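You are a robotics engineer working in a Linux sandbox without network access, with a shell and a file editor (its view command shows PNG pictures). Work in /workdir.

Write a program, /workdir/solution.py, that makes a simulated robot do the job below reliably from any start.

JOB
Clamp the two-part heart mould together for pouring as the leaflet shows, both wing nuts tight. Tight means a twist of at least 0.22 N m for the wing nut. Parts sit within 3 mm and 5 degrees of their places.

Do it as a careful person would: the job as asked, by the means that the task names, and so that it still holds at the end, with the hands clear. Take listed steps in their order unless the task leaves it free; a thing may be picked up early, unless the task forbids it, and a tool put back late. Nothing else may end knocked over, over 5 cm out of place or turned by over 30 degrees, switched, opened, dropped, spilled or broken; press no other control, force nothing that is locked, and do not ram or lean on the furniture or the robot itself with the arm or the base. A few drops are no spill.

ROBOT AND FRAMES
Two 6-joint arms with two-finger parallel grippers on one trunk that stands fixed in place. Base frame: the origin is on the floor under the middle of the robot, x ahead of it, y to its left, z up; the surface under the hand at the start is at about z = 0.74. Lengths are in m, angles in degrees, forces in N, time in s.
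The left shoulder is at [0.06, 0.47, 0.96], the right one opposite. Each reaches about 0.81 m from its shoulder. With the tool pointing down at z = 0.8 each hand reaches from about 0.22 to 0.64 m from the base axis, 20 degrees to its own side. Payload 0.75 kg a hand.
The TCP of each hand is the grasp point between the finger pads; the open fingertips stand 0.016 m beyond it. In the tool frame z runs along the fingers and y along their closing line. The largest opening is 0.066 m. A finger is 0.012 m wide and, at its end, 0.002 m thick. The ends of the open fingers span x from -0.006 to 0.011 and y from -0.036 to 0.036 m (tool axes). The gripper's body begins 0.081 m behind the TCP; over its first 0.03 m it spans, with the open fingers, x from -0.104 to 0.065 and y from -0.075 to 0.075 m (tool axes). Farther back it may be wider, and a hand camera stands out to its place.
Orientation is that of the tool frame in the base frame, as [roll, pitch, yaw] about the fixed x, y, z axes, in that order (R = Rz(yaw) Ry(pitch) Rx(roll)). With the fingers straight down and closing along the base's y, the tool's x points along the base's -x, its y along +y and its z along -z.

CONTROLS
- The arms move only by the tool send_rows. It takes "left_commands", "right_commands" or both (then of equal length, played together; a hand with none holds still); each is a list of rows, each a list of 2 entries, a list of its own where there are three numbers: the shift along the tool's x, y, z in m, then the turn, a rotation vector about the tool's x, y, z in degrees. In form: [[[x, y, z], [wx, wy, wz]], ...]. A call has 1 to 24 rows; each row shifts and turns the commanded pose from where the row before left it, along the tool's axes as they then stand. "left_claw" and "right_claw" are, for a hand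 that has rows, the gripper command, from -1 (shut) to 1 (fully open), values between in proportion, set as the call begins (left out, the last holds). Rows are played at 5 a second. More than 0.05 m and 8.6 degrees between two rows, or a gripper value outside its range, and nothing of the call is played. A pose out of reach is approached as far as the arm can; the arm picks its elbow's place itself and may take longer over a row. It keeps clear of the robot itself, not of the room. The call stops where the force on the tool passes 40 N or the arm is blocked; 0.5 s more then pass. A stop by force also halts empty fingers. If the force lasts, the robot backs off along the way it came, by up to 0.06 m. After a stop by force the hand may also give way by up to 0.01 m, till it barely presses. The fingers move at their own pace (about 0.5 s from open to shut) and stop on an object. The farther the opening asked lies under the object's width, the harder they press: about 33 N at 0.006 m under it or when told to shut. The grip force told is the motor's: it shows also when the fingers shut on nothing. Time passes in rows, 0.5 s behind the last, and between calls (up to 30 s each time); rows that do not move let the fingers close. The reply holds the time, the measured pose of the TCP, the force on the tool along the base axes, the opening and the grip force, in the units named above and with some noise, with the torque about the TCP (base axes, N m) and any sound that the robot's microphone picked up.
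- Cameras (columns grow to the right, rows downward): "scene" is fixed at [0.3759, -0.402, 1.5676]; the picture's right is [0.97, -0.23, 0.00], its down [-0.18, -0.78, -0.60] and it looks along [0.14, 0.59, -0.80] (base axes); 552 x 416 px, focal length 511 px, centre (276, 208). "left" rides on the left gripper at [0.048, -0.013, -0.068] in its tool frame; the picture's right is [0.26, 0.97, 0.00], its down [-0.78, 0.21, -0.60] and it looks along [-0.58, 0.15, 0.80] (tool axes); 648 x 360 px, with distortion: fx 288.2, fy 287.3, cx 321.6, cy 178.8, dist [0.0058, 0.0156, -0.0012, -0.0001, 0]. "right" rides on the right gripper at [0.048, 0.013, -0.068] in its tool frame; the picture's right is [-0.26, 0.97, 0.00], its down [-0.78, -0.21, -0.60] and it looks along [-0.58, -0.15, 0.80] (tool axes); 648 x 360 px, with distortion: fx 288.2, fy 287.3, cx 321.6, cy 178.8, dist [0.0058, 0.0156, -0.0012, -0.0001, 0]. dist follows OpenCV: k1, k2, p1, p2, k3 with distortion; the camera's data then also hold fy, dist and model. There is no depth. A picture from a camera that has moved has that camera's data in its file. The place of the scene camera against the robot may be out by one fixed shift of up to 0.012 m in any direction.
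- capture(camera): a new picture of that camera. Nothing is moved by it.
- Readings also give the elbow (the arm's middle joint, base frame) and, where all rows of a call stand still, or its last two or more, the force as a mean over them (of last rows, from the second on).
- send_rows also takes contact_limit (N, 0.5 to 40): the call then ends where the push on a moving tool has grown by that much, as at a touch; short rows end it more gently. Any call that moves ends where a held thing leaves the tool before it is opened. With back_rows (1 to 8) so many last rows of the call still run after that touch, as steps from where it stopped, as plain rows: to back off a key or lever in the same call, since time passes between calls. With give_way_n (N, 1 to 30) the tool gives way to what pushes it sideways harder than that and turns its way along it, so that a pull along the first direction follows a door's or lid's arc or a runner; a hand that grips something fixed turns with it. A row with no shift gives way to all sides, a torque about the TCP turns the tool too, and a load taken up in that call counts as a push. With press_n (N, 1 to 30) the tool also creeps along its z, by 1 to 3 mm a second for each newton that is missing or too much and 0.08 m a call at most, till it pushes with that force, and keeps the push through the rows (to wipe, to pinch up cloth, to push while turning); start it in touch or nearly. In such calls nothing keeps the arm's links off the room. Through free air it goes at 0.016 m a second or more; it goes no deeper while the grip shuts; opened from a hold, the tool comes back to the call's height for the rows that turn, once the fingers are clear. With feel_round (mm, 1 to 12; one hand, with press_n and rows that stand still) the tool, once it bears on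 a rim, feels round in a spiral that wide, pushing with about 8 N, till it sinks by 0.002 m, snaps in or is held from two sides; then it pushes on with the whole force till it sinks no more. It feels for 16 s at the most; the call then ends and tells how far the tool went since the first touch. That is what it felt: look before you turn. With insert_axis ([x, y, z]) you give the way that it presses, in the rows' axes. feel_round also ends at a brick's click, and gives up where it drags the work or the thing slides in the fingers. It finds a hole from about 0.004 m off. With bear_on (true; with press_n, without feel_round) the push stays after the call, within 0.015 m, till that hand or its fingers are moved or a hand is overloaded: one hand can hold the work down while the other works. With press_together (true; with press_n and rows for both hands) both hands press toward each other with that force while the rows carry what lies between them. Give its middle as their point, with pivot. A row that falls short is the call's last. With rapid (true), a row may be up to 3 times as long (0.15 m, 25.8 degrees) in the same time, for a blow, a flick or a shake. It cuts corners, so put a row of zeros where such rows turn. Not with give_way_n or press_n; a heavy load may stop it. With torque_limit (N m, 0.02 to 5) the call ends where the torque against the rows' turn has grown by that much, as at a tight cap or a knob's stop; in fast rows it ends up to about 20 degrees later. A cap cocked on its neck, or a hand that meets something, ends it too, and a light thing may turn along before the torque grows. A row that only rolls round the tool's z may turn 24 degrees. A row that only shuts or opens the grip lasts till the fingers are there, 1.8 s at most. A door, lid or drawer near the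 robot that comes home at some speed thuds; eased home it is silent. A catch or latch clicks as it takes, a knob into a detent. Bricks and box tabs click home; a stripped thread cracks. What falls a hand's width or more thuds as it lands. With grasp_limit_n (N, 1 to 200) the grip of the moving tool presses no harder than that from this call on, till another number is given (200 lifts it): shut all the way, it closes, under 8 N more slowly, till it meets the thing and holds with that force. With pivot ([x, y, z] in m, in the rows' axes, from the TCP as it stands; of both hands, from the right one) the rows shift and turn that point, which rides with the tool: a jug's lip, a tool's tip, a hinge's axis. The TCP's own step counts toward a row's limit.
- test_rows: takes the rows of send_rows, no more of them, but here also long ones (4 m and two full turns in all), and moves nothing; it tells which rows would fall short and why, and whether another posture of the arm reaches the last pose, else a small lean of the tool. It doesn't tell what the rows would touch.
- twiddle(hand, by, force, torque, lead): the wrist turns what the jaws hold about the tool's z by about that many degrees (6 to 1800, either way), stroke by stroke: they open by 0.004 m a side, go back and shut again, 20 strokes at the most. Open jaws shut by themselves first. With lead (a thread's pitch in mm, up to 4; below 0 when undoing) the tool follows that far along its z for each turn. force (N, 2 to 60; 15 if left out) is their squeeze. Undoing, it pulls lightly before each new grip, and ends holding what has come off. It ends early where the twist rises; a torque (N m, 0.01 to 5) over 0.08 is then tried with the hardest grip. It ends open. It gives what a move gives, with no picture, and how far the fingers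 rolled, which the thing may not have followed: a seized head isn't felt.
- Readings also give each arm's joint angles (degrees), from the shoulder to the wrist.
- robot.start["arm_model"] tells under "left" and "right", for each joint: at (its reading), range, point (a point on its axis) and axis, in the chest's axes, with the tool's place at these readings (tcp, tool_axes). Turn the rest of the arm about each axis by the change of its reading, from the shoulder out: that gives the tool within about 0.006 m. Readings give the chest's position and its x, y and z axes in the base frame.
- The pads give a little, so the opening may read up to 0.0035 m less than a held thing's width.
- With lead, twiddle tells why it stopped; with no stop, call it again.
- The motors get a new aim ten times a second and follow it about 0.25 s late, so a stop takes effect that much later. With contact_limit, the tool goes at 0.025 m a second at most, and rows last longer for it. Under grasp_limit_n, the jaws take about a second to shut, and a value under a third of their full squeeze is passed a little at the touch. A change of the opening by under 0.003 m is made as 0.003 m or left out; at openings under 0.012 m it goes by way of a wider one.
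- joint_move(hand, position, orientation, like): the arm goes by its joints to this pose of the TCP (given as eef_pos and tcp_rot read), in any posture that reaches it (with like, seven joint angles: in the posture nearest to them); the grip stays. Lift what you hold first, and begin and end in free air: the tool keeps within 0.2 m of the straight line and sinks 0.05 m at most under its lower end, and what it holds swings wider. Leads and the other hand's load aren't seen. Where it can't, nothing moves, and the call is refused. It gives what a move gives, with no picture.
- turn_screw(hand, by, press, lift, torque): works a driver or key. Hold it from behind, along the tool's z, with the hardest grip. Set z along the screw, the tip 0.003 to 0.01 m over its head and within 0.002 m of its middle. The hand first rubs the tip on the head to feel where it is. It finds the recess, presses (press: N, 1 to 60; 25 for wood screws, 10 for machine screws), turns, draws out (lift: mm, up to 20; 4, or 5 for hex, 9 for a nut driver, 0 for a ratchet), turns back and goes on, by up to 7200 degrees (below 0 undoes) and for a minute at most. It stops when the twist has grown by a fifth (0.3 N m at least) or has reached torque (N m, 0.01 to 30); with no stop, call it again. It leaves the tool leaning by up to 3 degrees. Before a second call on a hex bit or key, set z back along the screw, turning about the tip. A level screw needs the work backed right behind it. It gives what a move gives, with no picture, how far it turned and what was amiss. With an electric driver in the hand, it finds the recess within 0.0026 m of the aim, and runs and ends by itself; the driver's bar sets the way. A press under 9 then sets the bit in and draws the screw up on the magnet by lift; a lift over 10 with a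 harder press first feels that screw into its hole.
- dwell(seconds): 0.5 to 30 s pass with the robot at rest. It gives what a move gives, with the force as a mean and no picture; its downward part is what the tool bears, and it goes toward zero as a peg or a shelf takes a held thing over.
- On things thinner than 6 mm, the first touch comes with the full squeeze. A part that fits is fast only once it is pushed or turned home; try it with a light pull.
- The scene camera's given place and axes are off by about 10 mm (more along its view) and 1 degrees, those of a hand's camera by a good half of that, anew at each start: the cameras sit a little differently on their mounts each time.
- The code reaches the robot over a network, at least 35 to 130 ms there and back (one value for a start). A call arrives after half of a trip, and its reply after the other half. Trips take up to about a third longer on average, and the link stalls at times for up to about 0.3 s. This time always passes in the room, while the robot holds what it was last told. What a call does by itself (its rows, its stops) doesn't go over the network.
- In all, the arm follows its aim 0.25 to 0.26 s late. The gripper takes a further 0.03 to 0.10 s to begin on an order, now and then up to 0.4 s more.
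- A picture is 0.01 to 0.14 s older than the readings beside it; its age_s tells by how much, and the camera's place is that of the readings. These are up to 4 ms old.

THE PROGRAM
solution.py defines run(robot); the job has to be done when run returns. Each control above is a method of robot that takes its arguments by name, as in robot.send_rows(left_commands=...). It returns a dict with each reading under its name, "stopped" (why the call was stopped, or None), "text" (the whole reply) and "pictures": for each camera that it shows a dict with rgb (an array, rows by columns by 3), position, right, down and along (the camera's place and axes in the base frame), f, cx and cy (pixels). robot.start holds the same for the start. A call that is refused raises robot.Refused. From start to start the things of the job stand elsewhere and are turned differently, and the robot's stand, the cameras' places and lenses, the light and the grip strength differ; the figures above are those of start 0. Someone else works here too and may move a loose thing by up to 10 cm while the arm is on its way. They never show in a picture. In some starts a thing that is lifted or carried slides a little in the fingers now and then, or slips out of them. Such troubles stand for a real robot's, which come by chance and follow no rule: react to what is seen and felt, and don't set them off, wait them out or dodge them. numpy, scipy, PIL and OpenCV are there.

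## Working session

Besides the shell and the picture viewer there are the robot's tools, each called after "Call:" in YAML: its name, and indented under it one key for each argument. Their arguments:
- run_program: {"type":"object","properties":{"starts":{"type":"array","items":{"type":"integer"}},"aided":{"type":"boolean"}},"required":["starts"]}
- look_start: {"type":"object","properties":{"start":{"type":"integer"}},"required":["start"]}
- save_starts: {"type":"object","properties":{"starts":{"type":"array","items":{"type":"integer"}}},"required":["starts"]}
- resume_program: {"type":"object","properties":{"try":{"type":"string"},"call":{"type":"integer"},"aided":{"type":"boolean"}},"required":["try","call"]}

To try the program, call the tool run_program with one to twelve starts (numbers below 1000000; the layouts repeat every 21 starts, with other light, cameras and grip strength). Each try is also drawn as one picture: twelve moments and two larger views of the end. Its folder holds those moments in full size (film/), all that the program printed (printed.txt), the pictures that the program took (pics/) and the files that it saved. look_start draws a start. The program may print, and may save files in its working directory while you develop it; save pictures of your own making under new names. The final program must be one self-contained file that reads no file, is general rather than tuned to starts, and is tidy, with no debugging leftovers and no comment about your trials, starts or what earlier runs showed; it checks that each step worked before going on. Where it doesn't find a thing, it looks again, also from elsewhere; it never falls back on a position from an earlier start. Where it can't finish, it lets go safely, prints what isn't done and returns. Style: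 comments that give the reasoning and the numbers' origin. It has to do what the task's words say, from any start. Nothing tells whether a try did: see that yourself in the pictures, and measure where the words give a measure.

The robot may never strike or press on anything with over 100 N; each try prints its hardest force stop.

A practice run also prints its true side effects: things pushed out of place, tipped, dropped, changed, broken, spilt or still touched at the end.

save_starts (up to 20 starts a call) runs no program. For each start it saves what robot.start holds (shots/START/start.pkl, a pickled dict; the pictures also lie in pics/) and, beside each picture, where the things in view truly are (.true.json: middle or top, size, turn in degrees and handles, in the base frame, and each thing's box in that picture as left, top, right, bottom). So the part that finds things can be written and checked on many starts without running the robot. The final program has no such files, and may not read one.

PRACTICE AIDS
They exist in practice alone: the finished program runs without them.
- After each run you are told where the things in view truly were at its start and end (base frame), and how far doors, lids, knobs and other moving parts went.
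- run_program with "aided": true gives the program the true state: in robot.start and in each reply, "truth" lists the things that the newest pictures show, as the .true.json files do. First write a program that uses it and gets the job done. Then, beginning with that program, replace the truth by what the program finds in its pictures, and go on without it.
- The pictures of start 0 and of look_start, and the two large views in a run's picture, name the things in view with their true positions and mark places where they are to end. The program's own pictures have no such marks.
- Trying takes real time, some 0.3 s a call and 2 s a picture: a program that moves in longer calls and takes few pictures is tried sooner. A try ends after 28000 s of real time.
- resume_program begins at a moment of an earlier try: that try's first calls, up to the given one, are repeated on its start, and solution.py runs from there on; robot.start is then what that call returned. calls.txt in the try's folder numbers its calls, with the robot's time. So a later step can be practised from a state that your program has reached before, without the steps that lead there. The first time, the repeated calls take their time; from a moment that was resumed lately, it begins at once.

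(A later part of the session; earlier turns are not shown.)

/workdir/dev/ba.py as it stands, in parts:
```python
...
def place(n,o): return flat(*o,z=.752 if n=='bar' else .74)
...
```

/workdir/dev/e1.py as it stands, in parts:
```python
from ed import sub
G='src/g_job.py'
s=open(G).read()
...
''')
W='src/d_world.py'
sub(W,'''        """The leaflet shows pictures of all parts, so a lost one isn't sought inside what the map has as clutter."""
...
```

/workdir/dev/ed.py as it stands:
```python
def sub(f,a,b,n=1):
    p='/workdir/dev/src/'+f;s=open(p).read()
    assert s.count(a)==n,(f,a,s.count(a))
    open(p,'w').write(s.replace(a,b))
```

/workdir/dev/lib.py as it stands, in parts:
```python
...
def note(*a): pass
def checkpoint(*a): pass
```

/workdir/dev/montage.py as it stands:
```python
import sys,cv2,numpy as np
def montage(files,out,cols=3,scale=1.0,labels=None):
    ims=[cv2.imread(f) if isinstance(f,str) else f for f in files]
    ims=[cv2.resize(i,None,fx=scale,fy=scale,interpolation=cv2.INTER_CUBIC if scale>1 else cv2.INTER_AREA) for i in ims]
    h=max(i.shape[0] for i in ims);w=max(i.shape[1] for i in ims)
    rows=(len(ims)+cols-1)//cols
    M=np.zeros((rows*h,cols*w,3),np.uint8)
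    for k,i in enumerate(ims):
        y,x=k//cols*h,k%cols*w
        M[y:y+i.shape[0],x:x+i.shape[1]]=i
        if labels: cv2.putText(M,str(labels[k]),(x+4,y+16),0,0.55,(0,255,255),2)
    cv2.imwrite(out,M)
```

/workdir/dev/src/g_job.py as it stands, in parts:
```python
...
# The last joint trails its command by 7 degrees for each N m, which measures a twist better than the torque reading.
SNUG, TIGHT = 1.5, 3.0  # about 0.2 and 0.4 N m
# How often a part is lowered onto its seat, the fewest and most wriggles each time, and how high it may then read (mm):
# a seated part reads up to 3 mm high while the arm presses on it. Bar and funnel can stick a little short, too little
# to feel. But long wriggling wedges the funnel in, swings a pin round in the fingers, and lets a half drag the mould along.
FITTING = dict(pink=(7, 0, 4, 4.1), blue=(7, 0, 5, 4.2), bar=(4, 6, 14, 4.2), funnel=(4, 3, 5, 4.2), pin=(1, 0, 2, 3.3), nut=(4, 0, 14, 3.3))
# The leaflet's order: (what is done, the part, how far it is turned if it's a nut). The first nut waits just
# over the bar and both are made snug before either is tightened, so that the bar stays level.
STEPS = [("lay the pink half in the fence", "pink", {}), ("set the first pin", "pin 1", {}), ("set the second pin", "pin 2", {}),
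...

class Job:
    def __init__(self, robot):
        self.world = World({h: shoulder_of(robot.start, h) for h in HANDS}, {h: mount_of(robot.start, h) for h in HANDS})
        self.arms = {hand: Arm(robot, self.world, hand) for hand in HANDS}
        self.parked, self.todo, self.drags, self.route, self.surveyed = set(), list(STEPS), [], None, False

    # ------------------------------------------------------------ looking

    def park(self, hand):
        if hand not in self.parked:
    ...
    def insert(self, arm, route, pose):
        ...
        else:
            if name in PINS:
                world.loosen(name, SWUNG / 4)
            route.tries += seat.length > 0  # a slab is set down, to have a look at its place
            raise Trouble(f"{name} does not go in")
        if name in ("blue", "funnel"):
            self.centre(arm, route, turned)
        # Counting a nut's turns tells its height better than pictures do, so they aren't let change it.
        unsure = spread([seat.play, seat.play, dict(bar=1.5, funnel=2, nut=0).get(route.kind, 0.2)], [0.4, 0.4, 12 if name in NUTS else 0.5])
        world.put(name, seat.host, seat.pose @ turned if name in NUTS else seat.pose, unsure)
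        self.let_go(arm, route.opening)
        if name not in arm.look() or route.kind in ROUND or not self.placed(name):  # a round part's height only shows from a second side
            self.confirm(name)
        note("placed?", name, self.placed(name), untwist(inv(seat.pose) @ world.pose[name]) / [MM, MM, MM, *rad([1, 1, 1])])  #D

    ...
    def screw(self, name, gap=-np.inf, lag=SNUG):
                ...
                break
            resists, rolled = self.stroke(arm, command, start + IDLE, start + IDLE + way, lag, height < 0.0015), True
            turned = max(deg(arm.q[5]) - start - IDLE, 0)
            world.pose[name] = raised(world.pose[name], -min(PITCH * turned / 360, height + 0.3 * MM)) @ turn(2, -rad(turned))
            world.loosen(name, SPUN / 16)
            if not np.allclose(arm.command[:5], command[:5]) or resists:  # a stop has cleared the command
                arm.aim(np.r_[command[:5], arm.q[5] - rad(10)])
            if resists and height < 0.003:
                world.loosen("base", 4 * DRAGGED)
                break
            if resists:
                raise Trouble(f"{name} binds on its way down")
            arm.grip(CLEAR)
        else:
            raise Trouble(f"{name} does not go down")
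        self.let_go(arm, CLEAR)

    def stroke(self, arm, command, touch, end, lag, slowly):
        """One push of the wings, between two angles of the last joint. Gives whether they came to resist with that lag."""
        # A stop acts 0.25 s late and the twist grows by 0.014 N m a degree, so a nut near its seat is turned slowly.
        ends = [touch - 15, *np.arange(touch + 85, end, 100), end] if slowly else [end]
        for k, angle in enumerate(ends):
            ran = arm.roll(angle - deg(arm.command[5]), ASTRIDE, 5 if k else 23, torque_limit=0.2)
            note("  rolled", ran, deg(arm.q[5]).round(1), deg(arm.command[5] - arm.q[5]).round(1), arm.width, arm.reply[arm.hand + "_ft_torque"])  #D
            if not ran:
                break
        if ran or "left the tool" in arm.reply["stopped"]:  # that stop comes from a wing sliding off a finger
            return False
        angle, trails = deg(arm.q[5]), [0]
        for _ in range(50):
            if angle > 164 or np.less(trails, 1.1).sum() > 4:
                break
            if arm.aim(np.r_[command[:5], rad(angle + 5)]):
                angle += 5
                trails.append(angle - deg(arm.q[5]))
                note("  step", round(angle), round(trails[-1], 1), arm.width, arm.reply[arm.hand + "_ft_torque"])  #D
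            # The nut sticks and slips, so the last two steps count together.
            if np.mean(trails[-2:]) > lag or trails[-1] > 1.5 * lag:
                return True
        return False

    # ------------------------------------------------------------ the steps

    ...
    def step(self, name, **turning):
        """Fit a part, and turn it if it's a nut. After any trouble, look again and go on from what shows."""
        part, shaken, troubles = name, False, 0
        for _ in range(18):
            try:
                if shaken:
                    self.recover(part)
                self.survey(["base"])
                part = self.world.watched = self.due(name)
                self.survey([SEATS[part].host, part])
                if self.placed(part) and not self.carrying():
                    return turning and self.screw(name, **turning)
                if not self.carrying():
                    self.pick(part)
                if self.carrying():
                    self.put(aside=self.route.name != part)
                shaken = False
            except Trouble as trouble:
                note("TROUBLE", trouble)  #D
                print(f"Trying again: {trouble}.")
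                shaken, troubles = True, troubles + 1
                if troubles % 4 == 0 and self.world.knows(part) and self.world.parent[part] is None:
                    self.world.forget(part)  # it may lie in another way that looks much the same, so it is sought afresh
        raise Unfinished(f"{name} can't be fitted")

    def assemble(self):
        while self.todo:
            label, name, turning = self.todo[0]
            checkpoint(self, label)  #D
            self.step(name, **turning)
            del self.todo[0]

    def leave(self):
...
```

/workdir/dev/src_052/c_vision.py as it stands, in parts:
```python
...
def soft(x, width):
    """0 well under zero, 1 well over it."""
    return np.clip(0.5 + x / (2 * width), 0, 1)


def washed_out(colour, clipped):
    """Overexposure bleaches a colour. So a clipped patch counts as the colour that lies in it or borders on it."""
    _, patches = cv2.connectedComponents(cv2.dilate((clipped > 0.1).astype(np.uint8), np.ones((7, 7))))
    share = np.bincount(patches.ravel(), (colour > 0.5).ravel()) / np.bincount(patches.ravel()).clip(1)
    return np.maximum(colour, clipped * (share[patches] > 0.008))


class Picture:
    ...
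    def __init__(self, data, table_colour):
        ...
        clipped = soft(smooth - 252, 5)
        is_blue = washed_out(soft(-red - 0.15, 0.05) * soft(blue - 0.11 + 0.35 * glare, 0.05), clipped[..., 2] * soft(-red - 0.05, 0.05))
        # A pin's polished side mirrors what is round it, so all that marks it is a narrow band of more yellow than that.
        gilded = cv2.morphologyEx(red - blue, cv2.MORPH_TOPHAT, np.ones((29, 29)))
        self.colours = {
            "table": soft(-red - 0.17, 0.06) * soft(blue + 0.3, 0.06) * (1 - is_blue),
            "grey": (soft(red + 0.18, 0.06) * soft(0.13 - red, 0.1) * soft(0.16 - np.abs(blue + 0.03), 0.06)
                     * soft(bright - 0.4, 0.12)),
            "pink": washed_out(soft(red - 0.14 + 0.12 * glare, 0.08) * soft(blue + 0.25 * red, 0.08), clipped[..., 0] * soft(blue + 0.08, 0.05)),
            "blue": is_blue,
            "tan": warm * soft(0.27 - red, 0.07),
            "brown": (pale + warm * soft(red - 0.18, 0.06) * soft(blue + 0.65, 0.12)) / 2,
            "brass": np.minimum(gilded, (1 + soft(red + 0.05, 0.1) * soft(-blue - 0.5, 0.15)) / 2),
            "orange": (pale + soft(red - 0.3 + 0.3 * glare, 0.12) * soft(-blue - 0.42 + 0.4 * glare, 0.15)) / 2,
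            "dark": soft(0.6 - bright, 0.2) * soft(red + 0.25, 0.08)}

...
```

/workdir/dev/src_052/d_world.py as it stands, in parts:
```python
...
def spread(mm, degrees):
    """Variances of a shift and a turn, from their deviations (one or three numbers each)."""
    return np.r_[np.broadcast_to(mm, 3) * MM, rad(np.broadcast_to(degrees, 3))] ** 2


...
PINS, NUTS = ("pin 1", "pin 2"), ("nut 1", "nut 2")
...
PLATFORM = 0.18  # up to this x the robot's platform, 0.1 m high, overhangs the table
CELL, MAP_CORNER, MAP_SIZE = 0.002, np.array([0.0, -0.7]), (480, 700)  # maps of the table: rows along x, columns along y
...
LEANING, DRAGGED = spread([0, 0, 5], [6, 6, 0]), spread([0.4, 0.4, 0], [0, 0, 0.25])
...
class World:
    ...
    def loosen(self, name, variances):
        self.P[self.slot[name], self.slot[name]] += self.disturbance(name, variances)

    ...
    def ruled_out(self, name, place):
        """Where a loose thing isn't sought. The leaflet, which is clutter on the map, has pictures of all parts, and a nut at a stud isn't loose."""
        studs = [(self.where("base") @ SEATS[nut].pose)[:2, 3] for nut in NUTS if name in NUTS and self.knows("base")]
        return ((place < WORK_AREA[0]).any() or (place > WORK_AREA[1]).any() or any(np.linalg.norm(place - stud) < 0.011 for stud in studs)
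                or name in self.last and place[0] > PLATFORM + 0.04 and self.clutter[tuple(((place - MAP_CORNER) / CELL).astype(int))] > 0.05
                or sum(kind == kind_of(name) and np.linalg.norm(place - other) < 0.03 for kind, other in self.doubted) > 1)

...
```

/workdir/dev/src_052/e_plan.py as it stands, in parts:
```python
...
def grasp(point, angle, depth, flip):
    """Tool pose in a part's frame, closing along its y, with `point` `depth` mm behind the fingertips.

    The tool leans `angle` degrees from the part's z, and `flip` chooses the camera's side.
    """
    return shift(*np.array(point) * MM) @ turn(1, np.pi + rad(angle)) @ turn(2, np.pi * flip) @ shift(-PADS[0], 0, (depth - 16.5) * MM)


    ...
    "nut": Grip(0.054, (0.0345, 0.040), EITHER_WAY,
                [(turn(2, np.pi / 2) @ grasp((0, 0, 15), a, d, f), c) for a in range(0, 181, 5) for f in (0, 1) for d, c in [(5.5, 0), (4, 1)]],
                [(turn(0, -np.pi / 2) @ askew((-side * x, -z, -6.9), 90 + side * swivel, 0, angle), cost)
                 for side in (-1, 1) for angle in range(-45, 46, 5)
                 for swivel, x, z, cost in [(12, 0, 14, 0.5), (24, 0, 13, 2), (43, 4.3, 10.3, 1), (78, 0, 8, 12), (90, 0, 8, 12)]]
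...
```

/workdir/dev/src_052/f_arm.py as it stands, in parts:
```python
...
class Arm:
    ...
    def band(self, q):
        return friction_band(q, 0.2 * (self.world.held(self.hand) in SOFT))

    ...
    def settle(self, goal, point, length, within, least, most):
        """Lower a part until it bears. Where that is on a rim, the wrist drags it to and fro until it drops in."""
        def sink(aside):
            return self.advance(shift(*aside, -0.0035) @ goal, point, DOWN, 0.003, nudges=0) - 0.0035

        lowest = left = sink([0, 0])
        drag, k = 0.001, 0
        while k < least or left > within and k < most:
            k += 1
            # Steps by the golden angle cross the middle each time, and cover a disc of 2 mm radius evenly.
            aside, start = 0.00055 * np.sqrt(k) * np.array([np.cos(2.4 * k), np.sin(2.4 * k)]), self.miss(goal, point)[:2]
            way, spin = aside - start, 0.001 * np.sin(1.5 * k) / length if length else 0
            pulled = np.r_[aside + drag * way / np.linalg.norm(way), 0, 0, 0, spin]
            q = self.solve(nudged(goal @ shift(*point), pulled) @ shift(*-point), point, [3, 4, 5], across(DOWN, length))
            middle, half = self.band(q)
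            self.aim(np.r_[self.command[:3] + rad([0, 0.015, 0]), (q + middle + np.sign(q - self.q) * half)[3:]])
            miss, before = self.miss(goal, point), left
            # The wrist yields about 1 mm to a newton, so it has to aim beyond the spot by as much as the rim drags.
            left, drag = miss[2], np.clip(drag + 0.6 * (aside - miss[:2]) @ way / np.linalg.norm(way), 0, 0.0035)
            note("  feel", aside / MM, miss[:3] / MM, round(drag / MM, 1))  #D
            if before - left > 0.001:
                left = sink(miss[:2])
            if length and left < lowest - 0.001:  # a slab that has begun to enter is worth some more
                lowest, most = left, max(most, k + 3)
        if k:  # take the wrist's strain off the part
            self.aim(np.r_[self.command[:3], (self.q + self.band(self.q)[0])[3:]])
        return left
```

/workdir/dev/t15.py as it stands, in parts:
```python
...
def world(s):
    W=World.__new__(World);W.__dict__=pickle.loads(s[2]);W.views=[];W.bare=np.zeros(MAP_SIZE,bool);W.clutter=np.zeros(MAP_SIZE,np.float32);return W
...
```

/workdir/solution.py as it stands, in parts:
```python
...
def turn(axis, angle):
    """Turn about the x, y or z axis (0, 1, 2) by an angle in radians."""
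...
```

```bash
cd /workdir/dev; grep -n -B1 -A5 "Where a loose thing isn't sought" src/d_world.py | cut -c1-170; cat > /tmp/e.py <<'E'
from ed import sub
sub('c_vision.py','''            "pink": washed_out(soft(red - 0.14 + 0.12 * glare, 0.08) * soft(blue + 0.25 * red, 0.08), clipped[..., 0] * soft(blue + 0.08, 0.05)),
''','''            "pink": washed_out(soft(red - 0.14 + 0.12 * glare, 0.08) * soft(blue + 0.25 * red, 0.08),
                               clipped[..., 0] * soft(blue + 0.08, 0.05)),
''')
sub('d_world.py','''        """Where a loose thing isn't sought. The leaflet, which is clutter on the map, has pictures of all parts, and a nut at a stud isn't loose."""
''','''        """Where a loose thing isn't sought.

        The leaflet, which is clutter on the map, has pictures of all parts, and a nut at a stud isn't loose.
        """
''')
sub('d_world.py','''                or name in self.last and place[0] > PLATFORM + 0.04 and self.clutter[tuple(((place - MAP_CORNER) / CELL).astype(int))] > 0.05
''','''                or name in self.last and self.clutter[tuple(((place - MAP_CORNER) / CELL).astype(int))] > 0.05
                and place[0] > PLATFORM + 0.04
''')
sub('e_plan.py','''                [(turn(2, np.pi / 2) @ grasp((0, 0, 15), a, d, f), c) for a in range(0, 181, 5) for f in (0, 1) for d, c in [(5.5, 0), (4, 1)]],
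''','''                [(turn(2, np.pi / 2) @ grasp((0, 0, 15), a, d, f), c)
                 for a in range(0, 181, 5) for f in (0, 1) for d, c in [(5.5, 0), (4, 1)]],
''')
sub('g_job.py','''FITTING = dict(pink=(7, 0, 4, 4.1), blue=(7, 0, 5, 4.2), bar=(4, 6, 14, 4.2), funnel=(4, 3, 5, 4.2), pin=(1, 0, 2, 3.3), nut=(4, 0, 14, 3.3))
''','''FITTING = dict(pink=(7, 0, 4, 4.1), blue=(7, 0, 5, 4.2), bar=(4, 6, 14, 4.2), funnel=(4, 3, 5, 4.2),
               pin=(1, 0, 2, 3.3), nut=(4, 0, 14, 3.3))
''')
sub('g_job.py','''        unsure = spread([seat.play, seat.play, dict(bar=1.5, funnel=2, nut=0).get(route.kind, 0.2)], [0.4, 0.4, 12 if name in NUTS else 0.5])
''','''        proud = dict(bar=1.5, funnel=2, nut=0).get(route.kind, 0.2)
        unsure = spread([seat.play, seat.play, proud], [0.4, 0.4, 12 if name in NUTS else 0.5])
''')
sub('f_arm.py','''(self.q + self.band(self.q)[0])[3:]])
        return left
''','''(self.q + self.band(self.q)[0])[3:]])
''')
sub('g_job.py','''            label, name, turning = self.todo[0]
            checkpoint(self, label)  #D
            self.step(name, **turning)
''','''            label, name, turning = self.todo[0]
            checkpoint(self, label)  #D
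            self.step(name, **turning)
            print(f"Done: {label}.")
''')
sub('g_job.py','''class Job:
    def __init__''','''# A picture can also make the world forget a thing that a step is using, or lead to a fit without a solution.
SETBACKS = (Trouble, KeyError, np.linalg.LinAlgError)


class Job:
    def __init__''')
sub('g_job.py','''            except Trouble as trouble:
                note("TROUBLE", trouble)  #D
''','''            except SETBACKS as trouble:
                note("TROUBLE", trouble)  #D
''')
sub('g_job.py','''            except Trouble as trouble:
                print(f"While''','''            except SETBACKS as trouble:
                print(f"While''')
sub('g_job.py','''SNUG, TIGHT = 1.5, 3.0  # about 0.2 and 0.4 N m
''','''SOFTNESS, SNUG, TIGHT = 7, 1.5, 3.0  # the last two are lags in degrees, for about 0.2 and 0.4 N m
''')
sub('g_job.py','''                world.loosen("base", 4 * DRAGGED)
                break
''','''                print(f"The twist on {name} has reached {resists / SOFTNESS:.2f} N m.")
                world.loosen("base", 4 * DRAGGED)
                break
''')
sub('g_job.py','''        """One push of the wings, between two angles of the last joint. Gives whether they came to resist with that lag."""
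''','''        """One push of the wings, between two angles of the last joint. Gives the joint's lag if that passes `lag`, else 0."""
''')
sub('g_job.py','''  # that stop comes from a wing sliding off a finger
            return False
''','''  # that stop comes from a wing sliding off a finger
            return 0
''')
sub('g_job.py','''                return True
        return False

    # ------------------------------------------------------------ the steps''','''                return max(trails)
        return 0

    # ------------------------------------------------------------ the steps''')
E
PYTHONPATH=. python /tmp/e.py; ./final.py; grep -n -A9 "Where a loose thing isn't sought" src/d_world.py | cut -c1-170; sed -n '/def stroke/,/the steps/p' ../solution.py
```

```text
442-    def ruled_out(self, name, place):
443:        """Where a loose thing isn't sought. The leaflet, which is clutter on the map, has pictures of all parts, and a nut at a stud isn't loose."""
444-        studs = [(self.where("base") @ SEATS[nut].pose)[:2, 3] for nut in NUTS if name in NUTS and self.knows("base")]
445-        return ((place < WORK_AREA[0]).any() or (place > WORK_AREA[1]).any() or any(np.linalg.norm(place - stud) < 0.011 for stud in studs)
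446-                or name in self.last and place[0] > PLATFORM + 0.04 and self.clutter[tuple(((place - MAP_CORNER) / CELL).astype(int))] > 0.05
447-                or sum(kind == kind_of(name) and np.linalg.norm(place - other) < 0.03 for kind, other in self.doubted) > 1)
448-
undefined set()
2110 lines; longest 140 ; >140: []
93 # Link lengths as robot.start["arm_model"] gives them: an upper arm of 0.3 m with the elbow 0.06 m
1481             if not up and not down and np.abs(end - start).max() < rad(12):  # a short step needs no more room than its ends have
1733         start = raised(goal, arm.miss(goal, PADS)[2] - 0.003)  # the soft joints turn these 3 mm into some 3 N
443:        """Where a loose thing isn't sought.
444-
445-        The leaflet, which is clutter on the map, has pictures of all parts, and a nut at a stud isn't loose.
446-        """
447-        studs = [(self.where("base") @ SEATS[nut].pose)[:2, 3] for nut in NUTS if name in NUTS and self.knows("base")]
448-        return ((place < WORK_AREA[0]).any() or (place > WORK_AREA[1]).any() or any(np.linalg.norm(place - stud) < 0.011 for stud in studs)
449-                or name in self.last and self.clutter[tuple(((place - MAP_CORNER) / CELL).astype(int))] > 0.05
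450-                and place[0] > PLATFORM + 0.04
451-                or sum(kind == kind_of(name) and np.linalg.norm(place - other) < 0.03 for kind, other in self.doubted) > 1)
452-
    def stroke(self, arm, command, touch, end, lag, slowly):
        """One push of the wings, between two angles of the last joint. Gives the joint's lag if that passes `lag`, else 0."""
        # A stop acts 0.25 s late and the twist grows by 0.014 N m a degree, so a nut near its seat is turned slowly.
        ends = [touch - 15, *np.arange(touch + 85, end, 100), end] if slowly else [end]
        for k, angle in enumerate(ends):
            ran = arm.roll(angle - deg(arm.command[5]), ASTRIDE, 5 if k else 23, torque_limit=0.2)
            if not ran:
                break
        if ran or "left the tool" in arm.reply["stopped"]:  # that stop comes from a wing sliding off a finger
            return 0
        angle, trails = deg(arm.q[5]), [0]
        for _ in range(50):
            if angle > 164 or np.less(trails, 1.1).sum() > 4:
                break
            if arm.aim(np.r_[command[:5], rad(angle + 5)]):
                angle += 5
                trails.append(angle - deg(arm.q[5]))
            # The nut sticks and slips, so the last two steps count together.
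            if np.mean(trails[-2:]) > lag or trails[-1] > 1.5 * lag:
                return max(trails)
        return 0

    # ------------------------------------------------------------ the steps
```

```bash
cd /workdir/dev; cp ../solution.py final_B.py; cp -r src src_053; python -c "
import importlib.util as u;s=u.spec_from_file_location('s','/workdir/solution.py');m=u.module_from_spec(s);s.loader.exec_module(m);print('ok',m.run)"; rm -rf /workdir/__pycache__
```

```text
ok <function run at 0x7f47b40abba0>
```

Call:
run_program:
  starts: [1000,1001,1002,1003,1004,1005,1006,1007,1008,1009,1010,1011]
  aided: false

```text
start 1000: the program ran to its end; ended at 969 s after 831 calls; force stops 0; side effects: none; picture: runs/053_start1000/film.png
truly, at the start (base frame, m): clamp base middle [0.514, 0.022, 0.774], turned -102.0 degrees; pink mould half middle [0.45, 0.191, 0.75], turned 10.0 degrees; core pin middle [0.529, -0.233, 0.765], turned -87.0 degrees; core pin middle [0.531, -0.273, 0.765], turned -87.0 degrees; blue mould half middle [0.596, 0.22, 0.749], turned 99.0 degrees; clamp bar middle [0.647, -0.066, 0.756], turned -75.0 degrees; pouring funnel middle [0.365, -0.132, 0.765], turned 170.0 degrees; wing nut middle [0.599, -0.305, 0.748], turned -99.0 degrees; wing nut middle [0.451, -0.209, 0.748], turned 173.0 degrees; parts block middle [0.531, -0.278, 0.75], turned -87.0 degrees; cottage ridge beam middle [0.514, 0.36, 0.746], turned -90.0 degrees; clamp bar rest middle [0.647, -0.066, 0.746], turned -75.0 degrees
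truly, at the end (base frame, m): clamp base middle [0.514, 0.022, 0.774], turned -102.0 degrees; pink mould half middle [0.515, 0.022, 0.762], turned -102.0 degrees; blue mould half middle [0.515, 0.023, 0.781], turned 78.0 degrees; clamp bar middle [0.515, 0.023, 0.794], turned -102.0 degrees; pouring funnel middle [0.515, 0.023, 0.805], turned 62.0 degrees; wing nut middle [0.531, 0.099, 0.808], turned 109.0 degrees; wing nut middle [0.498, -0.054, 0.808], turned 159.0 degrees; cottage roof slab middle [0.514, 0.433, 0.754], turned 90.0 degrees; cottage ridge beam middle [0.514, 0.36, 0.746], turned -90.0 degrees; cottage roof slab middle [0.514, 0.512, 0.754], turned -90.0 degrees; parts block middle [0.53, -0.278, 0.75], turned -86.0 degrees; cottage base middle [0.519, 0.647, 0.752], turned -90.0 degrees
Done: lay the pink half in the fence.
Done: set the first pin.
Done: set the second pin.
Done: lay the blue half on.
Done: lay the bar on.
Done: run the first nut down.
The twist on nut 2 has reached 0.58 N m.
Done: run the second nut down.
The twist on nut 1 has reached 0.74 N m.
Done: tighten the first nut.
The twist on nut 2 has reached 0.63 N m.
Done: tighten the second nut.
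Done: set the funnel in.
The mould is clamped, both nuts are tight and the funnel is in.

start 1001: the program ran to its end; ended at 800 s after 703 calls; force stops 0; side effects: none; picture: runs/053_start1001/film.png
truly, at the start (base frame, m): clamp base middle [0.429, 0.015, 0.774], turned 142.0 degrees; pink mould half middle [0.439, 0.228, 0.75], turned 42.0 degrees; core pin middle [0.633, -0.181, 0.765], turned -95.0 degrees; core pin middle [0.629, -0.22, 0.765], turned -95.0 degrees; blue mould half middle [0.598, 0.239, 0.749], turned 85.0 degrees; clamp bar middle [0.618, 0.02, 0.756], turned -69.0 degrees; pouring funnel middle [0.452, -0.275, 0.765], turned 13.0 degrees; wing nut middle [0.526, -0.221, 0.748], turned 55.0 degrees; wing nut middle [0.408, -0.173, 0.748], turned 25.0 degrees; parts block middle [0.629, -0.225, 0.75], turned -95.0 degrees
truly, at the end (base frame, m): clamp base middle [0.43, 0.015, 0.774], turned 142.0 degrees; pink mould half middle [0.43, 0.014, 0.762], turned -38.0 degrees; blue mould half middle [0.43, 0.014, 0.781], turned 142.0 degrees; clamp bar middle [0.43, 0.015, 0.794], turned -38.0 degrees; pouring funnel middle [0.43, 0.014, 0.805], turned 179.0 degrees; wing nut middle [0.369, 0.063, 0.808], turned 38.0 degrees; wing nut middle [0.492, -0.033, 0.808], turned 132.0 degrees; cottage roof slab middle [0.514, 0.433, 0.754], turned 90.0 degrees; cottage ridge beam middle [0.514, 0.36, 0.746], turned -90.0 degrees
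Done: lay the pink half in the fence.
Trying again: pin 1 does not go in.
Done: set the first pin.
Done: set the second pin.
Done: lay the blue half on.
Done: lay the bar on.
Done: run the first nut down.
The twist on nut 2 has reached 0.42 N m.
Done: run the second nut down.
The twist on nut 1 has reached 0.74 N m.
Done: tighten the first nut.
The twist on nut 2 has reached 0.73 N m.
Done: tighten the second nut.
Done: set the funnel in.
The mould is clamped, both nuts are tight and the funnel is in.

start 1002: the program ran to its end; ended at 930 s after 770 calls; force stops 0; side effects: none; picture: runs/053_start1002/film.png
truly, at the start (base frame, m): clamp base middle [0.363, -0.055, 0.774], turned -49.0 degrees; pink mould half middle [0.449, 0.139, 0.75], turned 90.0 degrees; core pin middle [0.635, -0.258, 0.765], turned -88.0 degrees; blue mould half middle [0.579, 0.089, 0.749], turned -156.0 degrees; clamp bar middle [0.604, -0.076, 0.756], turned -87.0 degrees; pouring funnel middle [0.345, -0.281, 0.765], turned -82.0 degrees; wing nut middle [0.501, -0.177, 0.748], turned -9.0 degrees; wing nut middle [0.599, -0.395, 0.748], turned 91.0 degrees; clamp bar rest middle [0.604, -0.076, 0.746], turned -87.0 degrees; cottage ridge beam middle [0.514, 0.31, 0.746], turned -90.0 degrees; parts block middle [0.635, -0.263, 0.75], turned -88.0 degrees; cottage roof slab middle [0.514, 0.383, 0.754], turned 90.0 degrees
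truly, at the end (base frame, m): clamp base middle [0.363, -0.055, 0.774], turned -49.0 degrees; pink mould half middle [0.363, -0.055, 0.762], turned 131.0 degrees; core pin middle [0.384, -0.078, 0.772], turned -68.0 degrees; core pin middle [0.343, -0.032, 0.772], turned -68.0 degrees; blue mould half middle [0.363, -0.055, 0.781], turned 131.0 degrees; clamp bar middle [0.362, -0.056, 0.794], turned 131.0 degrees; pouring funnel middle [0.363, -0.055, 0.805], turned 110.0 degrees; wing nut middle [0.414, -0.114, 0.808], turned 51.0 degrees; wing nut middle [0.311, 0.004, 0.808], turned 1.0 degrees; cottage roof slab middle [0.514, 0.462, 0.754], turned -90.0 degrees; cottage roof slab middle [0.514, 0.383, 0.754], turned 90.0 degrees; cottage ridge beam middle [0.514, 0.31, 0.746], turned -90.0 degrees; cottage base middle [0.519, 0.597, 0.752], turned -90.0 degrees
Done: lay the pink half in the fence.
Done: set the first pin.
Done: set the second pin.
Done: lay the blue half on.
Done: lay the bar on.
Done: run the first nut down.
The twist on nut 2 has reached 0.42 N m.
Done: run the second nut down.
The twist on nut 1 has reached 0.83 N m.
Done: tighten the first nut.
The twist on nut 2 has reached 0.53 N m.
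Done: tighten the second nut.
Done: set the funnel in.
The mould is clamped, both nuts are tight and the funnel is in.

start 1003: the program ran to its end; ended at 984 s after 845 calls; force stops 0; side effects: none; picture: runs/053_start1003/film.png
truly, at the start (base frame, m): clamp base middle [0.431, -0.055, 0.774], turned 174.0 degrees; pink mould half middle [0.325, 0.265, 0.75], turned -2.0 degrees; core pin middle [0.532, -0.174, 0.765], turned -89.0 degrees; core pin middle [0.533, -0.214, 0.765], turned -89.0 degrees; blue mould half middle [0.558, 0.266, 0.749], turned -139.0 degrees; clamp bar middle [0.624, 0.011, 0.756], turned -79.0 degrees; pouring funnel middle [0.559, -0.353, 0.765], turned 66.0 degrees; wing nut middle [0.627, -0.181, 0.748], turned 127.0 degrees; wing nut middle [0.726, -0.24, 0.748], turned -56.0 degrees; parts block middle [0.533, -0.219, 0.75], turned -89.0 degrees; clamp bar rest middle [0.624, 0.011, 0.746], turned -79.0 degrees; cottage ridge beam middle [0.514, 0.36, 0.746], turned -90.0 degrees
truly, at the end (base frame, m): clamp base middle [0.431, -0.056, 0.774], turned 172.0 degrees; pink mould half middle [0.431, -0.056, 0.762], turned -8.0 degrees; blue mould half middle [0.43, -0.055, 0.781], turned 172.0 degrees; clamp bar middle [0.431, -0.056, 0.794], turned 173.0 degrees; pouring funnel middle [0.43, -0.056, 0.805], turned -94.0 degrees; wing nut middle [0.508, -0.067, 0.808], turned 153.0 degrees; wing nut middle [0.353, -0.046, 0.808], turned -101.0 degrees; cottage roof slab middle [0.514, 0.433, 0.754], turned 90.0 degrees; cottage ridge beam middle [0.514, 0.36, 0.746], turned -90.0 degrees; parts block middle [0.535, -0.218, 0.75], turned -90.0 degrees
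Done: lay the pink half in the fence.
Done: set the first pin.
Done: set the second pin.
Done: lay the blue half on.
Done: lay the bar on.
Done: run the first nut down.
The twist on nut 2 has reached 0.38 N m.
Done: run the second nut down.
The twist on nut 1 has reached 0.75 N m.
Done: tighten the first nut.
The twist on nut 2 has reached 0.67 N m.
Done: tighten the second nut.
Done: set the funnel in.
The mould is clamped, both nuts are tight and the funnel is in.

start 1004: the program ran to its end; ended at 980 s after 813 calls; force stops 0; side effects: none; picture: runs/053_start1004/film.png
truly, at the start (base frame, m): clamp base middle [0.444, -0.038, 0.774], turned 107.0 degrees; pink mould half middle [0.428, 0.147, 0.75], turned 28.0 degrees; core pin middle [0.689, -0.201, 0.765], turned -86.0 degrees; core pin middle [0.691, -0.241, 0.765], turned -86.0 degrees; blue mould half middle [0.68, 0.208, 0.749], turned 59.0 degrees; clamp bar middle [0.652, -0.054, 0.756], turned -74.0 degrees; pouring funnel middle [0.489, -0.223, 0.765], turned -154.0 degrees; wing nut middle [0.415, -0.376, 0.748], turned 61.0 degrees; wing nut middle [0.41, -0.271, 0.748], turned 93.0 degrees; parts block middle [0.692, -0.246, 0.75], turned -86.0 degrees; clamp bar rest middle [0.652, -0.054, 0.746], turned -74.0 degrees
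truly, at the end (base frame, m): clamp base middle [0.444, -0.038, 0.774], turned 106.0 degrees; pink mould half middle [0.445, -0.038, 0.762], turned 106.0 degrees; blue mould half middle [0.444, -0.038, 0.781], turned 106.0 degrees; clamp bar middle [0.444, -0.037, 0.794], turned -74.0 degrees; pouring funnel middle [0.444, -0.037, 0.805], turned -132.0 degrees; wing nut middle [0.466, -0.113, 0.809], turned -64.0 degrees; wing nut middle [0.422, 0.037, 0.808], turned -150.0 degrees; cottage roof slab middle [0.564, 0.433, 0.754], turned 90.0 degrees; cottage ridge beam middle [0.564, 0.36, 0.746], turned -90.0 degrees; cottage roof slab middle [0.564, 0.512, 0.754], turned -90.0 degrees
Done: lay the pink half in the fence.
Done: set the first pin.
Done: set the second pin.
Done: lay the blue half on.
Done: lay the bar on.
Done: run the first nut down.
The twist on nut 2 has reached 0.51 N m.
Done: run the second nut down.
The twist on nut 1 has reached 0.45 N m.
Done: tighten the first nut.
The twist on nut 2 has reached 0.70 N m.
Done: tighten the second nut.
Done: set the funnel in.
The mould is clamped, both nuts are tight and the funnel is in.

start 1005: the program ran to its end; ended at 940 s after 753 calls; force stops 0; side effects: none; picture: runs/053_start1005/film.png
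truly, at the start (base frame, m): clamp base middle [0.371, 0.219, 0.774], turned -163.0 degrees; pink mould half middle [0.416, 0.407, 0.75], turned -137.0 degrees; core pin middle [0.592, -0.046, 0.765], turned -82.0 degrees; core pin middle [0.597, -0.085, 0.765], turned -82.0 degrees; blue mould half middle [0.658, 0.381, 0.749], turned 11.0 degrees; clamp bar middle [0.541, 0.187, 0.756], turned -86.0 degrees; pouring funnel middle [0.462, -0.154, 0.765], turned 116.0 degrees; wing nut middle [0.367, -0.062, 0.748], turned -170.0 degrees; wing nut middle [0.478, 0.112, 0.748], turned 98.0 degrees; parts block middle [0.598, -0.09, 0.75], turned -82.0 degrees; clamp bar rest middle [0.541, 0.187, 0.746], turned -86.0 degrees; cottage ridge beam middle [0.514, 0.51, 0.746], turned -90.0 degrees; cottage roof slab middle [0.514, 0.583, 0.754], turned 90.0 degrees; cottage roof heart middle [0.649, 0.522, 0.764], turned -90.0 degrees
truly, at the end (base frame, m): clamp base middle [0.37, 0.22, 0.774], turned -165.0 degrees; pink mould half middle [0.37, 0.22, 0.762], turned -165.0 degrees; blue mould half middle [0.371, 0.219, 0.781], turned -165.0 degrees; clamp bar middle [0.37, 0.22, 0.794], turned 16.0 degrees; pouring funnel middle [0.37, 0.22, 0.805], turned 120.0 degrees; wing nut middle [0.295, 0.199, 0.808], turned -14.0 degrees; wing nut middle [0.445, 0.241, 0.808], turned -54.0 degrees; cottage ridge beam middle [0.514, 0.51, 0.746], turned -90.0 degrees; cottage roof slab middle [0.514, 0.583, 0.754], turned 90.0 degrees; cottage roof slab middle [0.514, 0.662, 0.754], turned -90.0 degrees
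Done: lay the pink half in the fence.
Done: set the first pin.
Trying again: pin 2 does not go in.
Done: set the second pin.
Done: lay the blue half on.
Done: lay the bar on.
Done: run the first nut down.
The twist on nut 2 has reached 0.37 N m.
Done: run the second nut down.
The twist on nut 1 has reached 0.84 N m.
Done: tighten the first nut.
The twist on nut 2 has reached 0.96 N m.
Done: tighten the second nut.
Done: set the funnel in.
The mould is clamped, both nuts are tight and the funnel is in.

start 1006: the program ran to its end; ended at 1026 s after 885 calls; force stops 0; side effects: none; picture: runs/053_start1006/film.png
truly, at the start (base frame, m): clamp base middle [0.363, -0.12, 0.774], turned 32.0 degrees; pink mould half middle [0.316, 0.07, 0.75], turned 165.0 degrees; core pin middle [0.616, -0.215, 0.765], turned -90.0 degrees; core pin middle [0.617, -0.255, 0.765], turned -90.0 degrees; blue mould half middle [0.492, 0.172, 0.749], turned 163.0 degrees; clamp bar middle [0.626, -0.009, 0.756], turned -97.0 degrees; pouring funnel middle [0.322, -0.256, 0.765], turned 6.0 degrees; wing nut middle [0.45, -0.365, 0.748], turned 49.0 degrees; wing nut middle [0.526, -0.276, 0.748], turned 176.0 degrees; parts block middle [0.617, -0.26, 0.75], turned -90.0 degrees; clamp bar rest middle [0.626, -0.009, 0.746], turned -97.0 degrees; cottage ridge beam middle [0.514, 0.31, 0.746], turned -90.0 degrees
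truly, at the end (base frame, m): clamp base middle [0.363, -0.121, 0.774], turned 31.0 degrees; pink mould half middle [0.364, -0.121, 0.762], turned -149.0 degrees; core pin middle [0.337, -0.136, 0.772], turned 82.0 degrees; core pin middle [0.39, -0.104, 0.772], turned -58.0 degrees; blue mould half middle [0.364, -0.121, 0.781], turned -149.0 degrees; clamp bar middle [0.363, -0.121, 0.794], turned 31.0 degrees; cottage roof slab middle [0.514, 0.462, 0.754], turned -90.0 degrees; cottage roof slab middle [0.514, 0.383, 0.754], turned 90.0 degrees; cottage ridge beam middle [0.514, 0.31, 0.746], turned -90.0 degrees; cottage base middle [0.519, 0.597, 0.752], turned -90.0 degrees
Done: lay the pink half in the fence.
Done: set the first pin.
Done: set the second pin.
Done: lay the blue half on.
Trying again: bar slipped out.
Trying again: bar slipped out.
Trying again: bar has moved.
Done: lay the bar on.
Done: run the first nut down.
The twist on nut 2 has reached 0.33 N m.
Done: run the second nut down.
The twist on nut 1 has reached 0.67 N m.
Done: tighten the first nut.
The twist on nut 2 has reached 0.57 N m.
Done: tighten the second nut.
Done: set the funnel in.
The mould is clamped, both nuts are tight and the funnel is in.

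start 1007: the program ran to its end; ended at 892 s after 751 calls; force stops 0; side effects: none; picture: runs/053_start1007/film.png
truly, at the start (base frame, m): clamp base middle [0.418, 0.067, 0.774], turned 60.0 degrees; pink mould half middle [0.418, 0.302, 0.75], turned -68.0 degrees; core pin middle [0.551, -0.105, 0.765], turned -97.0 degrees; core pin middle [0.547, -0.145, 0.765], turned -97.0 degrees; blue mould half middle [0.579, 0.308, 0.749], turned 138.0 degrees; clamp bar middle [0.595, 0.101, 0.756], turned -108.0 degrees; pouring funnel middle [0.744, -0.299, 0.765], turned -36.0 degrees; wing nut middle [0.547, -0.263, 0.748], turned -151.0 degrees; wing nut middle [0.41, -0.088, 0.748], turned -124.0 degrees; parts block middle [0.546, -0.15, 0.75], turned -97.0 degrees; clamp bar rest middle [0.595, 0.101, 0.746], turned -108.0 degrees
truly, at the end (base frame, m): clamp base middle [0.418, 0.067, 0.774], turned 60.0 degrees; pink mould half middle [0.418, 0.067, 0.762], turned -120.0 degrees; blue mould half middle [0.419, 0.068, 0.781], turned 60.0 degrees; clamp bar middle [0.418, 0.067, 0.794], turned -120.0 degrees; pouring funnel middle [0.418, 0.067, 0.805], turned 31.0 degrees; wing nut middle [0.457, 0.134, 0.808], turned -39.0 degrees; wing nut middle [0.379, -0.001, 0.808], turned 90.0 degrees; cottage ridge beam middle [0.514, 0.41, 0.746], turned -90.0 degrees; cottage roof slab middle [0.514, 0.483, 0.754], turned 90.0 degrees; cottage roof slab middle [0.514, 0.562, 0.754], turned -90.0 degrees
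Done: lay the pink half in the fence.
Done: set the first pin.
Done: set the second pin.
Done: lay the blue half on.
Done: lay the bar on.
Done: run the first nut down.
The twist on nut 2 has reached 0.33 N m.
Done: run the second nut down.
The twist on nut 1 has reached 0.70 N m.
Done: tighten the first nut.
The twist on nut 2 has reached 0.88 N m.
Done: tighten the second nut.
Trying again: funnel does not show.
Done: set the funnel in.
The mould is clamped, both nuts are tight and the funnel is in.

start 1008: the program ran to its end; ended at 1001 s after 804 calls; force stops 0; side effects: none; picture: runs/053_start1008/film.png
truly, at the start (base frame, m): clamp base middle [0.487, 0.135, 0.774], turned -87.0 degrees; pink mould half middle [0.378, 0.087, 0.75], turned 82.0 degrees; core pin middle [0.553, -0.101, 0.765], turned -107.0 degrees; core pin middle [0.541, -0.139, 0.765], turned -107.0 degrees; blue mould half middle [0.559, 0.323, 0.749], turned 8.0 degrees; clamp bar middle [0.589, 0.068, 0.756], turned -93.0 degrees; pouring funnel middle [0.425, -0.075, 0.765], turned 125.0 degrees; wing nut middle [0.352, -0.028, 0.748], turned -154.0 degrees; wing nut middle [0.645, -0.176, 0.748], turned 172.0 degrees; parts block middle [0.54, -0.144, 0.75], turned -107.0 degrees; clamp bar rest middle [0.589, 0.068, 0.746], turned -93.0 degrees; cottage ridge beam middle [0.514, 0.51, 0.746], turned -90.0 degrees
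truly, at the end (base frame, m): clamp base middle [0.486, 0.135, 0.774], turned -88.0 degrees; pink mould half middle [0.487, 0.134, 0.762], turned 92.0 degrees; blue mould half middle [0.487, 0.135, 0.781], turned -88.0 degrees; clamp bar middle [0.486, 0.135, 0.794], turned -88.0 degrees; pouring funnel middle [0.487, 0.135, 0.805], turned 97.0 degrees; wing nut middle [0.489, 0.057, 0.808], turned 62.0 degrees; wing nut middle [0.484, 0.213, 0.808], turned -5.0 degrees; cottage ridge beam middle [0.514, 0.51, 0.746], turned -90.0 degrees; cottage roof slab middle [0.514, 0.583, 0.754], turned 90.0 degrees; cottage roof slab middle [0.514, 0.662, 0.754], turned -90.0 degrees
Done: lay the pink half in the fence.
Done: set the first pin.
Done: set the second pin.
Done: lay the blue half on.
Done: lay the bar on.
Done: run the first nut down.
The twist on nut 2 has reached 0.40 N m.
Done: run the second nut down.
The twist on nut 1 has reached 0.98 N m.
Done: tighten the first nut.
The twist on nut 2 has reached 0.65 N m.
Done: tighten the second nut.
Done: set the funnel in.
The mould is clamped, both nuts are tight and the funnel is in.

start 1009: the program ran to its end; ended at 972 s after 778 calls; force stops 0; side effects: none; picture: runs/053_start1009/film.png
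truly, at the start (base frame, m): clamp base middle [0.341, 0.02, 0.774], turned 141.0 degrees; pink mould half middle [0.339, 0.224, 0.75], turned 92.0 degrees; blue mould half middle [0.567, 0.227, 0.749], turned -99.0 degrees; clamp bar middle [0.617, -0.018, 0.756], turned -66.0 degrees; pouring funnel middle [0.512, -0.371, 0.765], turned 27.0 degrees; wing nut middle [0.522, 0.123, 0.748], turned 12.0 degrees; wing nut middle [0.298, -0.332, 0.748], turned 161.0 degrees; clamp bar rest middle [0.617, -0.018, 0.746], turned -66.0 degrees; parts block middle [0.533, -0.208, 0.75], turned -126.0 degrees; cottage ridge beam middle [0.514, 0.36, 0.746], turned -90.0 degrees
truly, at the end (base frame, m): clamp base middle [0.342, 0.021, 0.774], turned 140.0 degrees; pink mould half middle [0.342, 0.021, 0.762], turned -40.0 degrees; blue mould half middle [0.342, 0.021, 0.781], turned -39.0 degrees; clamp bar middle [0.341, 0.021, 0.794], turned -40.0 degrees; pouring funnel middle [0.342, 0.022, 0.805], turned -163.0 degrees; wing nut middle [0.282, 0.071, 0.808], turned -39.0 degrees; wing nut middle [0.401, -0.029, 0.808], turned -180.0 degrees; cottage roof slab middle [0.514, 0.433, 0.754], turned 90.0 degrees; cottage ridge beam middle [0.514, 0.36, 0.746], turned -90.0 degrees; cottage roof slab middle [0.514, 0.512, 0.754], turned -90.0 degrees; cottage base middle [0.519, 0.647, 0.752], turned -90.0 degrees; parts block middle [0.533, -0.208, 0.75], turned -126.0 degrees
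Done: lay the pink half in the fence.
Done: set the first pin.
Done: set the second pin.
Done: lay the blue half on.
Trying again: bar does not show.
Trying again: bar is out of reach.
Done: lay the bar on.
Done: run the first nut down.
The twist on nut 2 has reached 0.44 N m.
Done: run the second nut down.
The twist on nut 1 has reached 0.94 N m.
Done: tighten the first nut.
The twist on nut 2 has reached 0.65 N m.
Done: tighten the second nut.
Done: set the funnel in.
The mould is clamped, both nuts are tight and the funnel is in.

start 1010: the program ran to its end; ended at 841 s after 663 calls; force stops 0; side effects: none; picture: runs/053_start1010/film.png
truly, at the start (base frame, m): clamp base middle [0.436, -0.011, 0.774], turned 83.0 degrees; pink mould half middle [0.456, 0.248, 0.75], turned 79.0 degrees; core pin middle [0.579, -0.12, 0.765], turned -91.0 degrees; core pin middle [0.578, -0.16, 0.765], turned -91.0 degrees; blue mould half middle [0.608, 0.273, 0.749], turned 77.0 degrees; clamp bar middle [0.577, 0.028, 0.756], turned -116.0 degrees; pouring funnel middle [0.441, -0.223, 0.765], turned 131.0 degrees; wing nut middle [0.503, -0.336, 0.748], turned 156.0 degrees; wing nut middle [0.284, -0.036, 0.748], turned -170.0 degrees; parts block middle [0.578, -0.165, 0.75], turned -91.0 degrees; clamp bar rest middle [0.577, 0.028, 0.746], turned -116.0 degrees
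truly, at the end (base frame, m): clamp base middle [0.435, -0.011, 0.774], turned 82.0 degrees; pink mould half middle [0.436, -0.01, 0.762], turned -98.0 degrees; blue mould half middle [0.436, -0.01, 0.781], turned 82.0 degrees; clamp bar middle [0.436, -0.01, 0.794], turned -98.0 degrees; pouring funnel middle [0.437, -0.01, 0.805], turned -74.0 degrees; wing nut middle [0.425, -0.088, 0.808], turned 61.0 degrees; wing nut middle [0.446, 0.066, 0.808], turned -7.0 degrees; cottage ridge beam middle [0.514, 0.411, 0.746], turned -90.0 degrees; cottage roof slab middle [0.514, 0.483, 0.754], turned 90.0 degrees; cottage roof slab middle [0.514, 0.563, 0.754], turned -90.0 degrees; cottage roof heart middle [0.649, 0.423, 0.764], turned -90.0 degrees
Done: lay the pink half in the fence.
Done: set the first pin.
Done: set the second pin.
Done: lay the blue half on.
Done: lay the bar on.
Done: run the first nut down.
The twist on nut 2 has reached 0.44 N m.
Done: run the second nut down.
The twist on nut 1 has reached 0.93 N m.
Done: tighten the first nut.
The twist on nut 2 has reached 0.55 N m.
Done: tighten the second nut.
Done: set the funnel in.
The mould is clamped, both nuts are tight and the funnel is in.

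start 1011: the program ran to its end; ended at 975 s after 812 calls; force stops 0; side effects: none; picture: runs/053_start1011/film.png
truly, at the start (base frame, m): clamp base middle [0.517, -0.01, 0.774], turned -98.0 degrees; pink mould half middle [0.462, 0.203, 0.75], turned -45.0 degrees; core pin middle [0.527, -0.202, 0.765], turned -100.0 degrees; core pin middle [0.521, -0.242, 0.765], turned -100.0 degrees; blue mould half middle [0.631, 0.205, 0.749], turned -57.0 degrees; clamp bar middle [0.639, -0.15, 0.756], turned -100.0 degrees; pouring funnel middle [0.409, -0.296, 0.765], turned -106.0 degrees; wing nut middle [0.347, -0.038, 0.748], turned -55.0 degrees; wing nut middle [0.349, -0.163, 0.748], turned 63.0 degrees; parts block middle [0.52, -0.247, 0.75], turned -100.0 degrees; clamp bar rest middle [0.639, -0.15, 0.746], turned -100.0 degrees
truly, at the end (base frame, m): clamp base middle [0.517, -0.011, 0.774], turned -99.0 degrees; pink mould half middle [0.518, -0.01, 0.762], turned 81.0 degrees; blue mould half middle [0.518, -0.01, 0.781], turned 81.0 degrees; clamp bar middle [0.518, -0.01, 0.794], turned -99.0 degrees; pouring funnel middle [0.518, -0.01, 0.805], turned 118.0 degrees; wing nut middle [0.505, -0.088, 0.808], turned 100.0 degrees; wing nut middle [0.529, 0.066, 0.808], turned -66.0 degrees; cottage roof slab middle [0.514, 0.383, 0.754], turned 90.0 degrees; cottage ridge beam middle [0.514, 0.31, 0.746], turned -90.0 degrees; parts block middle [0.519, -0.247, 0.75], turned -100.0 degrees
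Done: lay the pink half in the fence.
Done: set the first pin.
Done: set the second pin.
Done: lay the blue half on.
Done: lay the bar on.
Done: run the first nut down.
The twist on nut 2 has reached 0.35 N m.
Done: run the second nut down.
The twist on nut 1 has reached 0.82 N m.
Done: tighten the first nut.
The twist on nut 2 has reached 0.47 N m.
Done: tighten the second nut.
Done: set the funnel in.
The mould is clamped, both nuts are tight and the funnel is in.
```

```bash
cd /workdir/dev; ls ../runs/053_start1006 ../runs/053_start1006/film | tr '\n' ' '; echo; export OMP_NUM_THREADS=1; cat > endpics.py <<'E'
import sys,glob,cv2,numpy as np
from montage import montage
ims=[]
for d in sorted(glob.glob(f'/workdir/runs/{sys.argv[1]}_start*')):
    F=sorted([f for f in glob.glob(d+'/pics/*.png') if 'scene' not in f],key=lambda f:int(f.split('/')[-1].split('_')[0]))
    im=cv2.imread(F[-1]);cv2.putText(im,d[-4:],(6,26),0,.9,(0,255,255),2);ims.append(im)
montage(ims,'/workdir/view/a.png',3,0.82)
E
python endpics.py 053
```

```text
../runs/053_start1006: calls.txt film film.png pics printed.txt solution.py  ../runs/053_start1006/film: 00_0s.png 01_36s.png 02_79s.png 03_114s.png 04_159s.png 05_247s.png 06_344s.png 07_532s.png 08_623s.png 09_729s.png 10_900s.png 11_1026s.png 
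```

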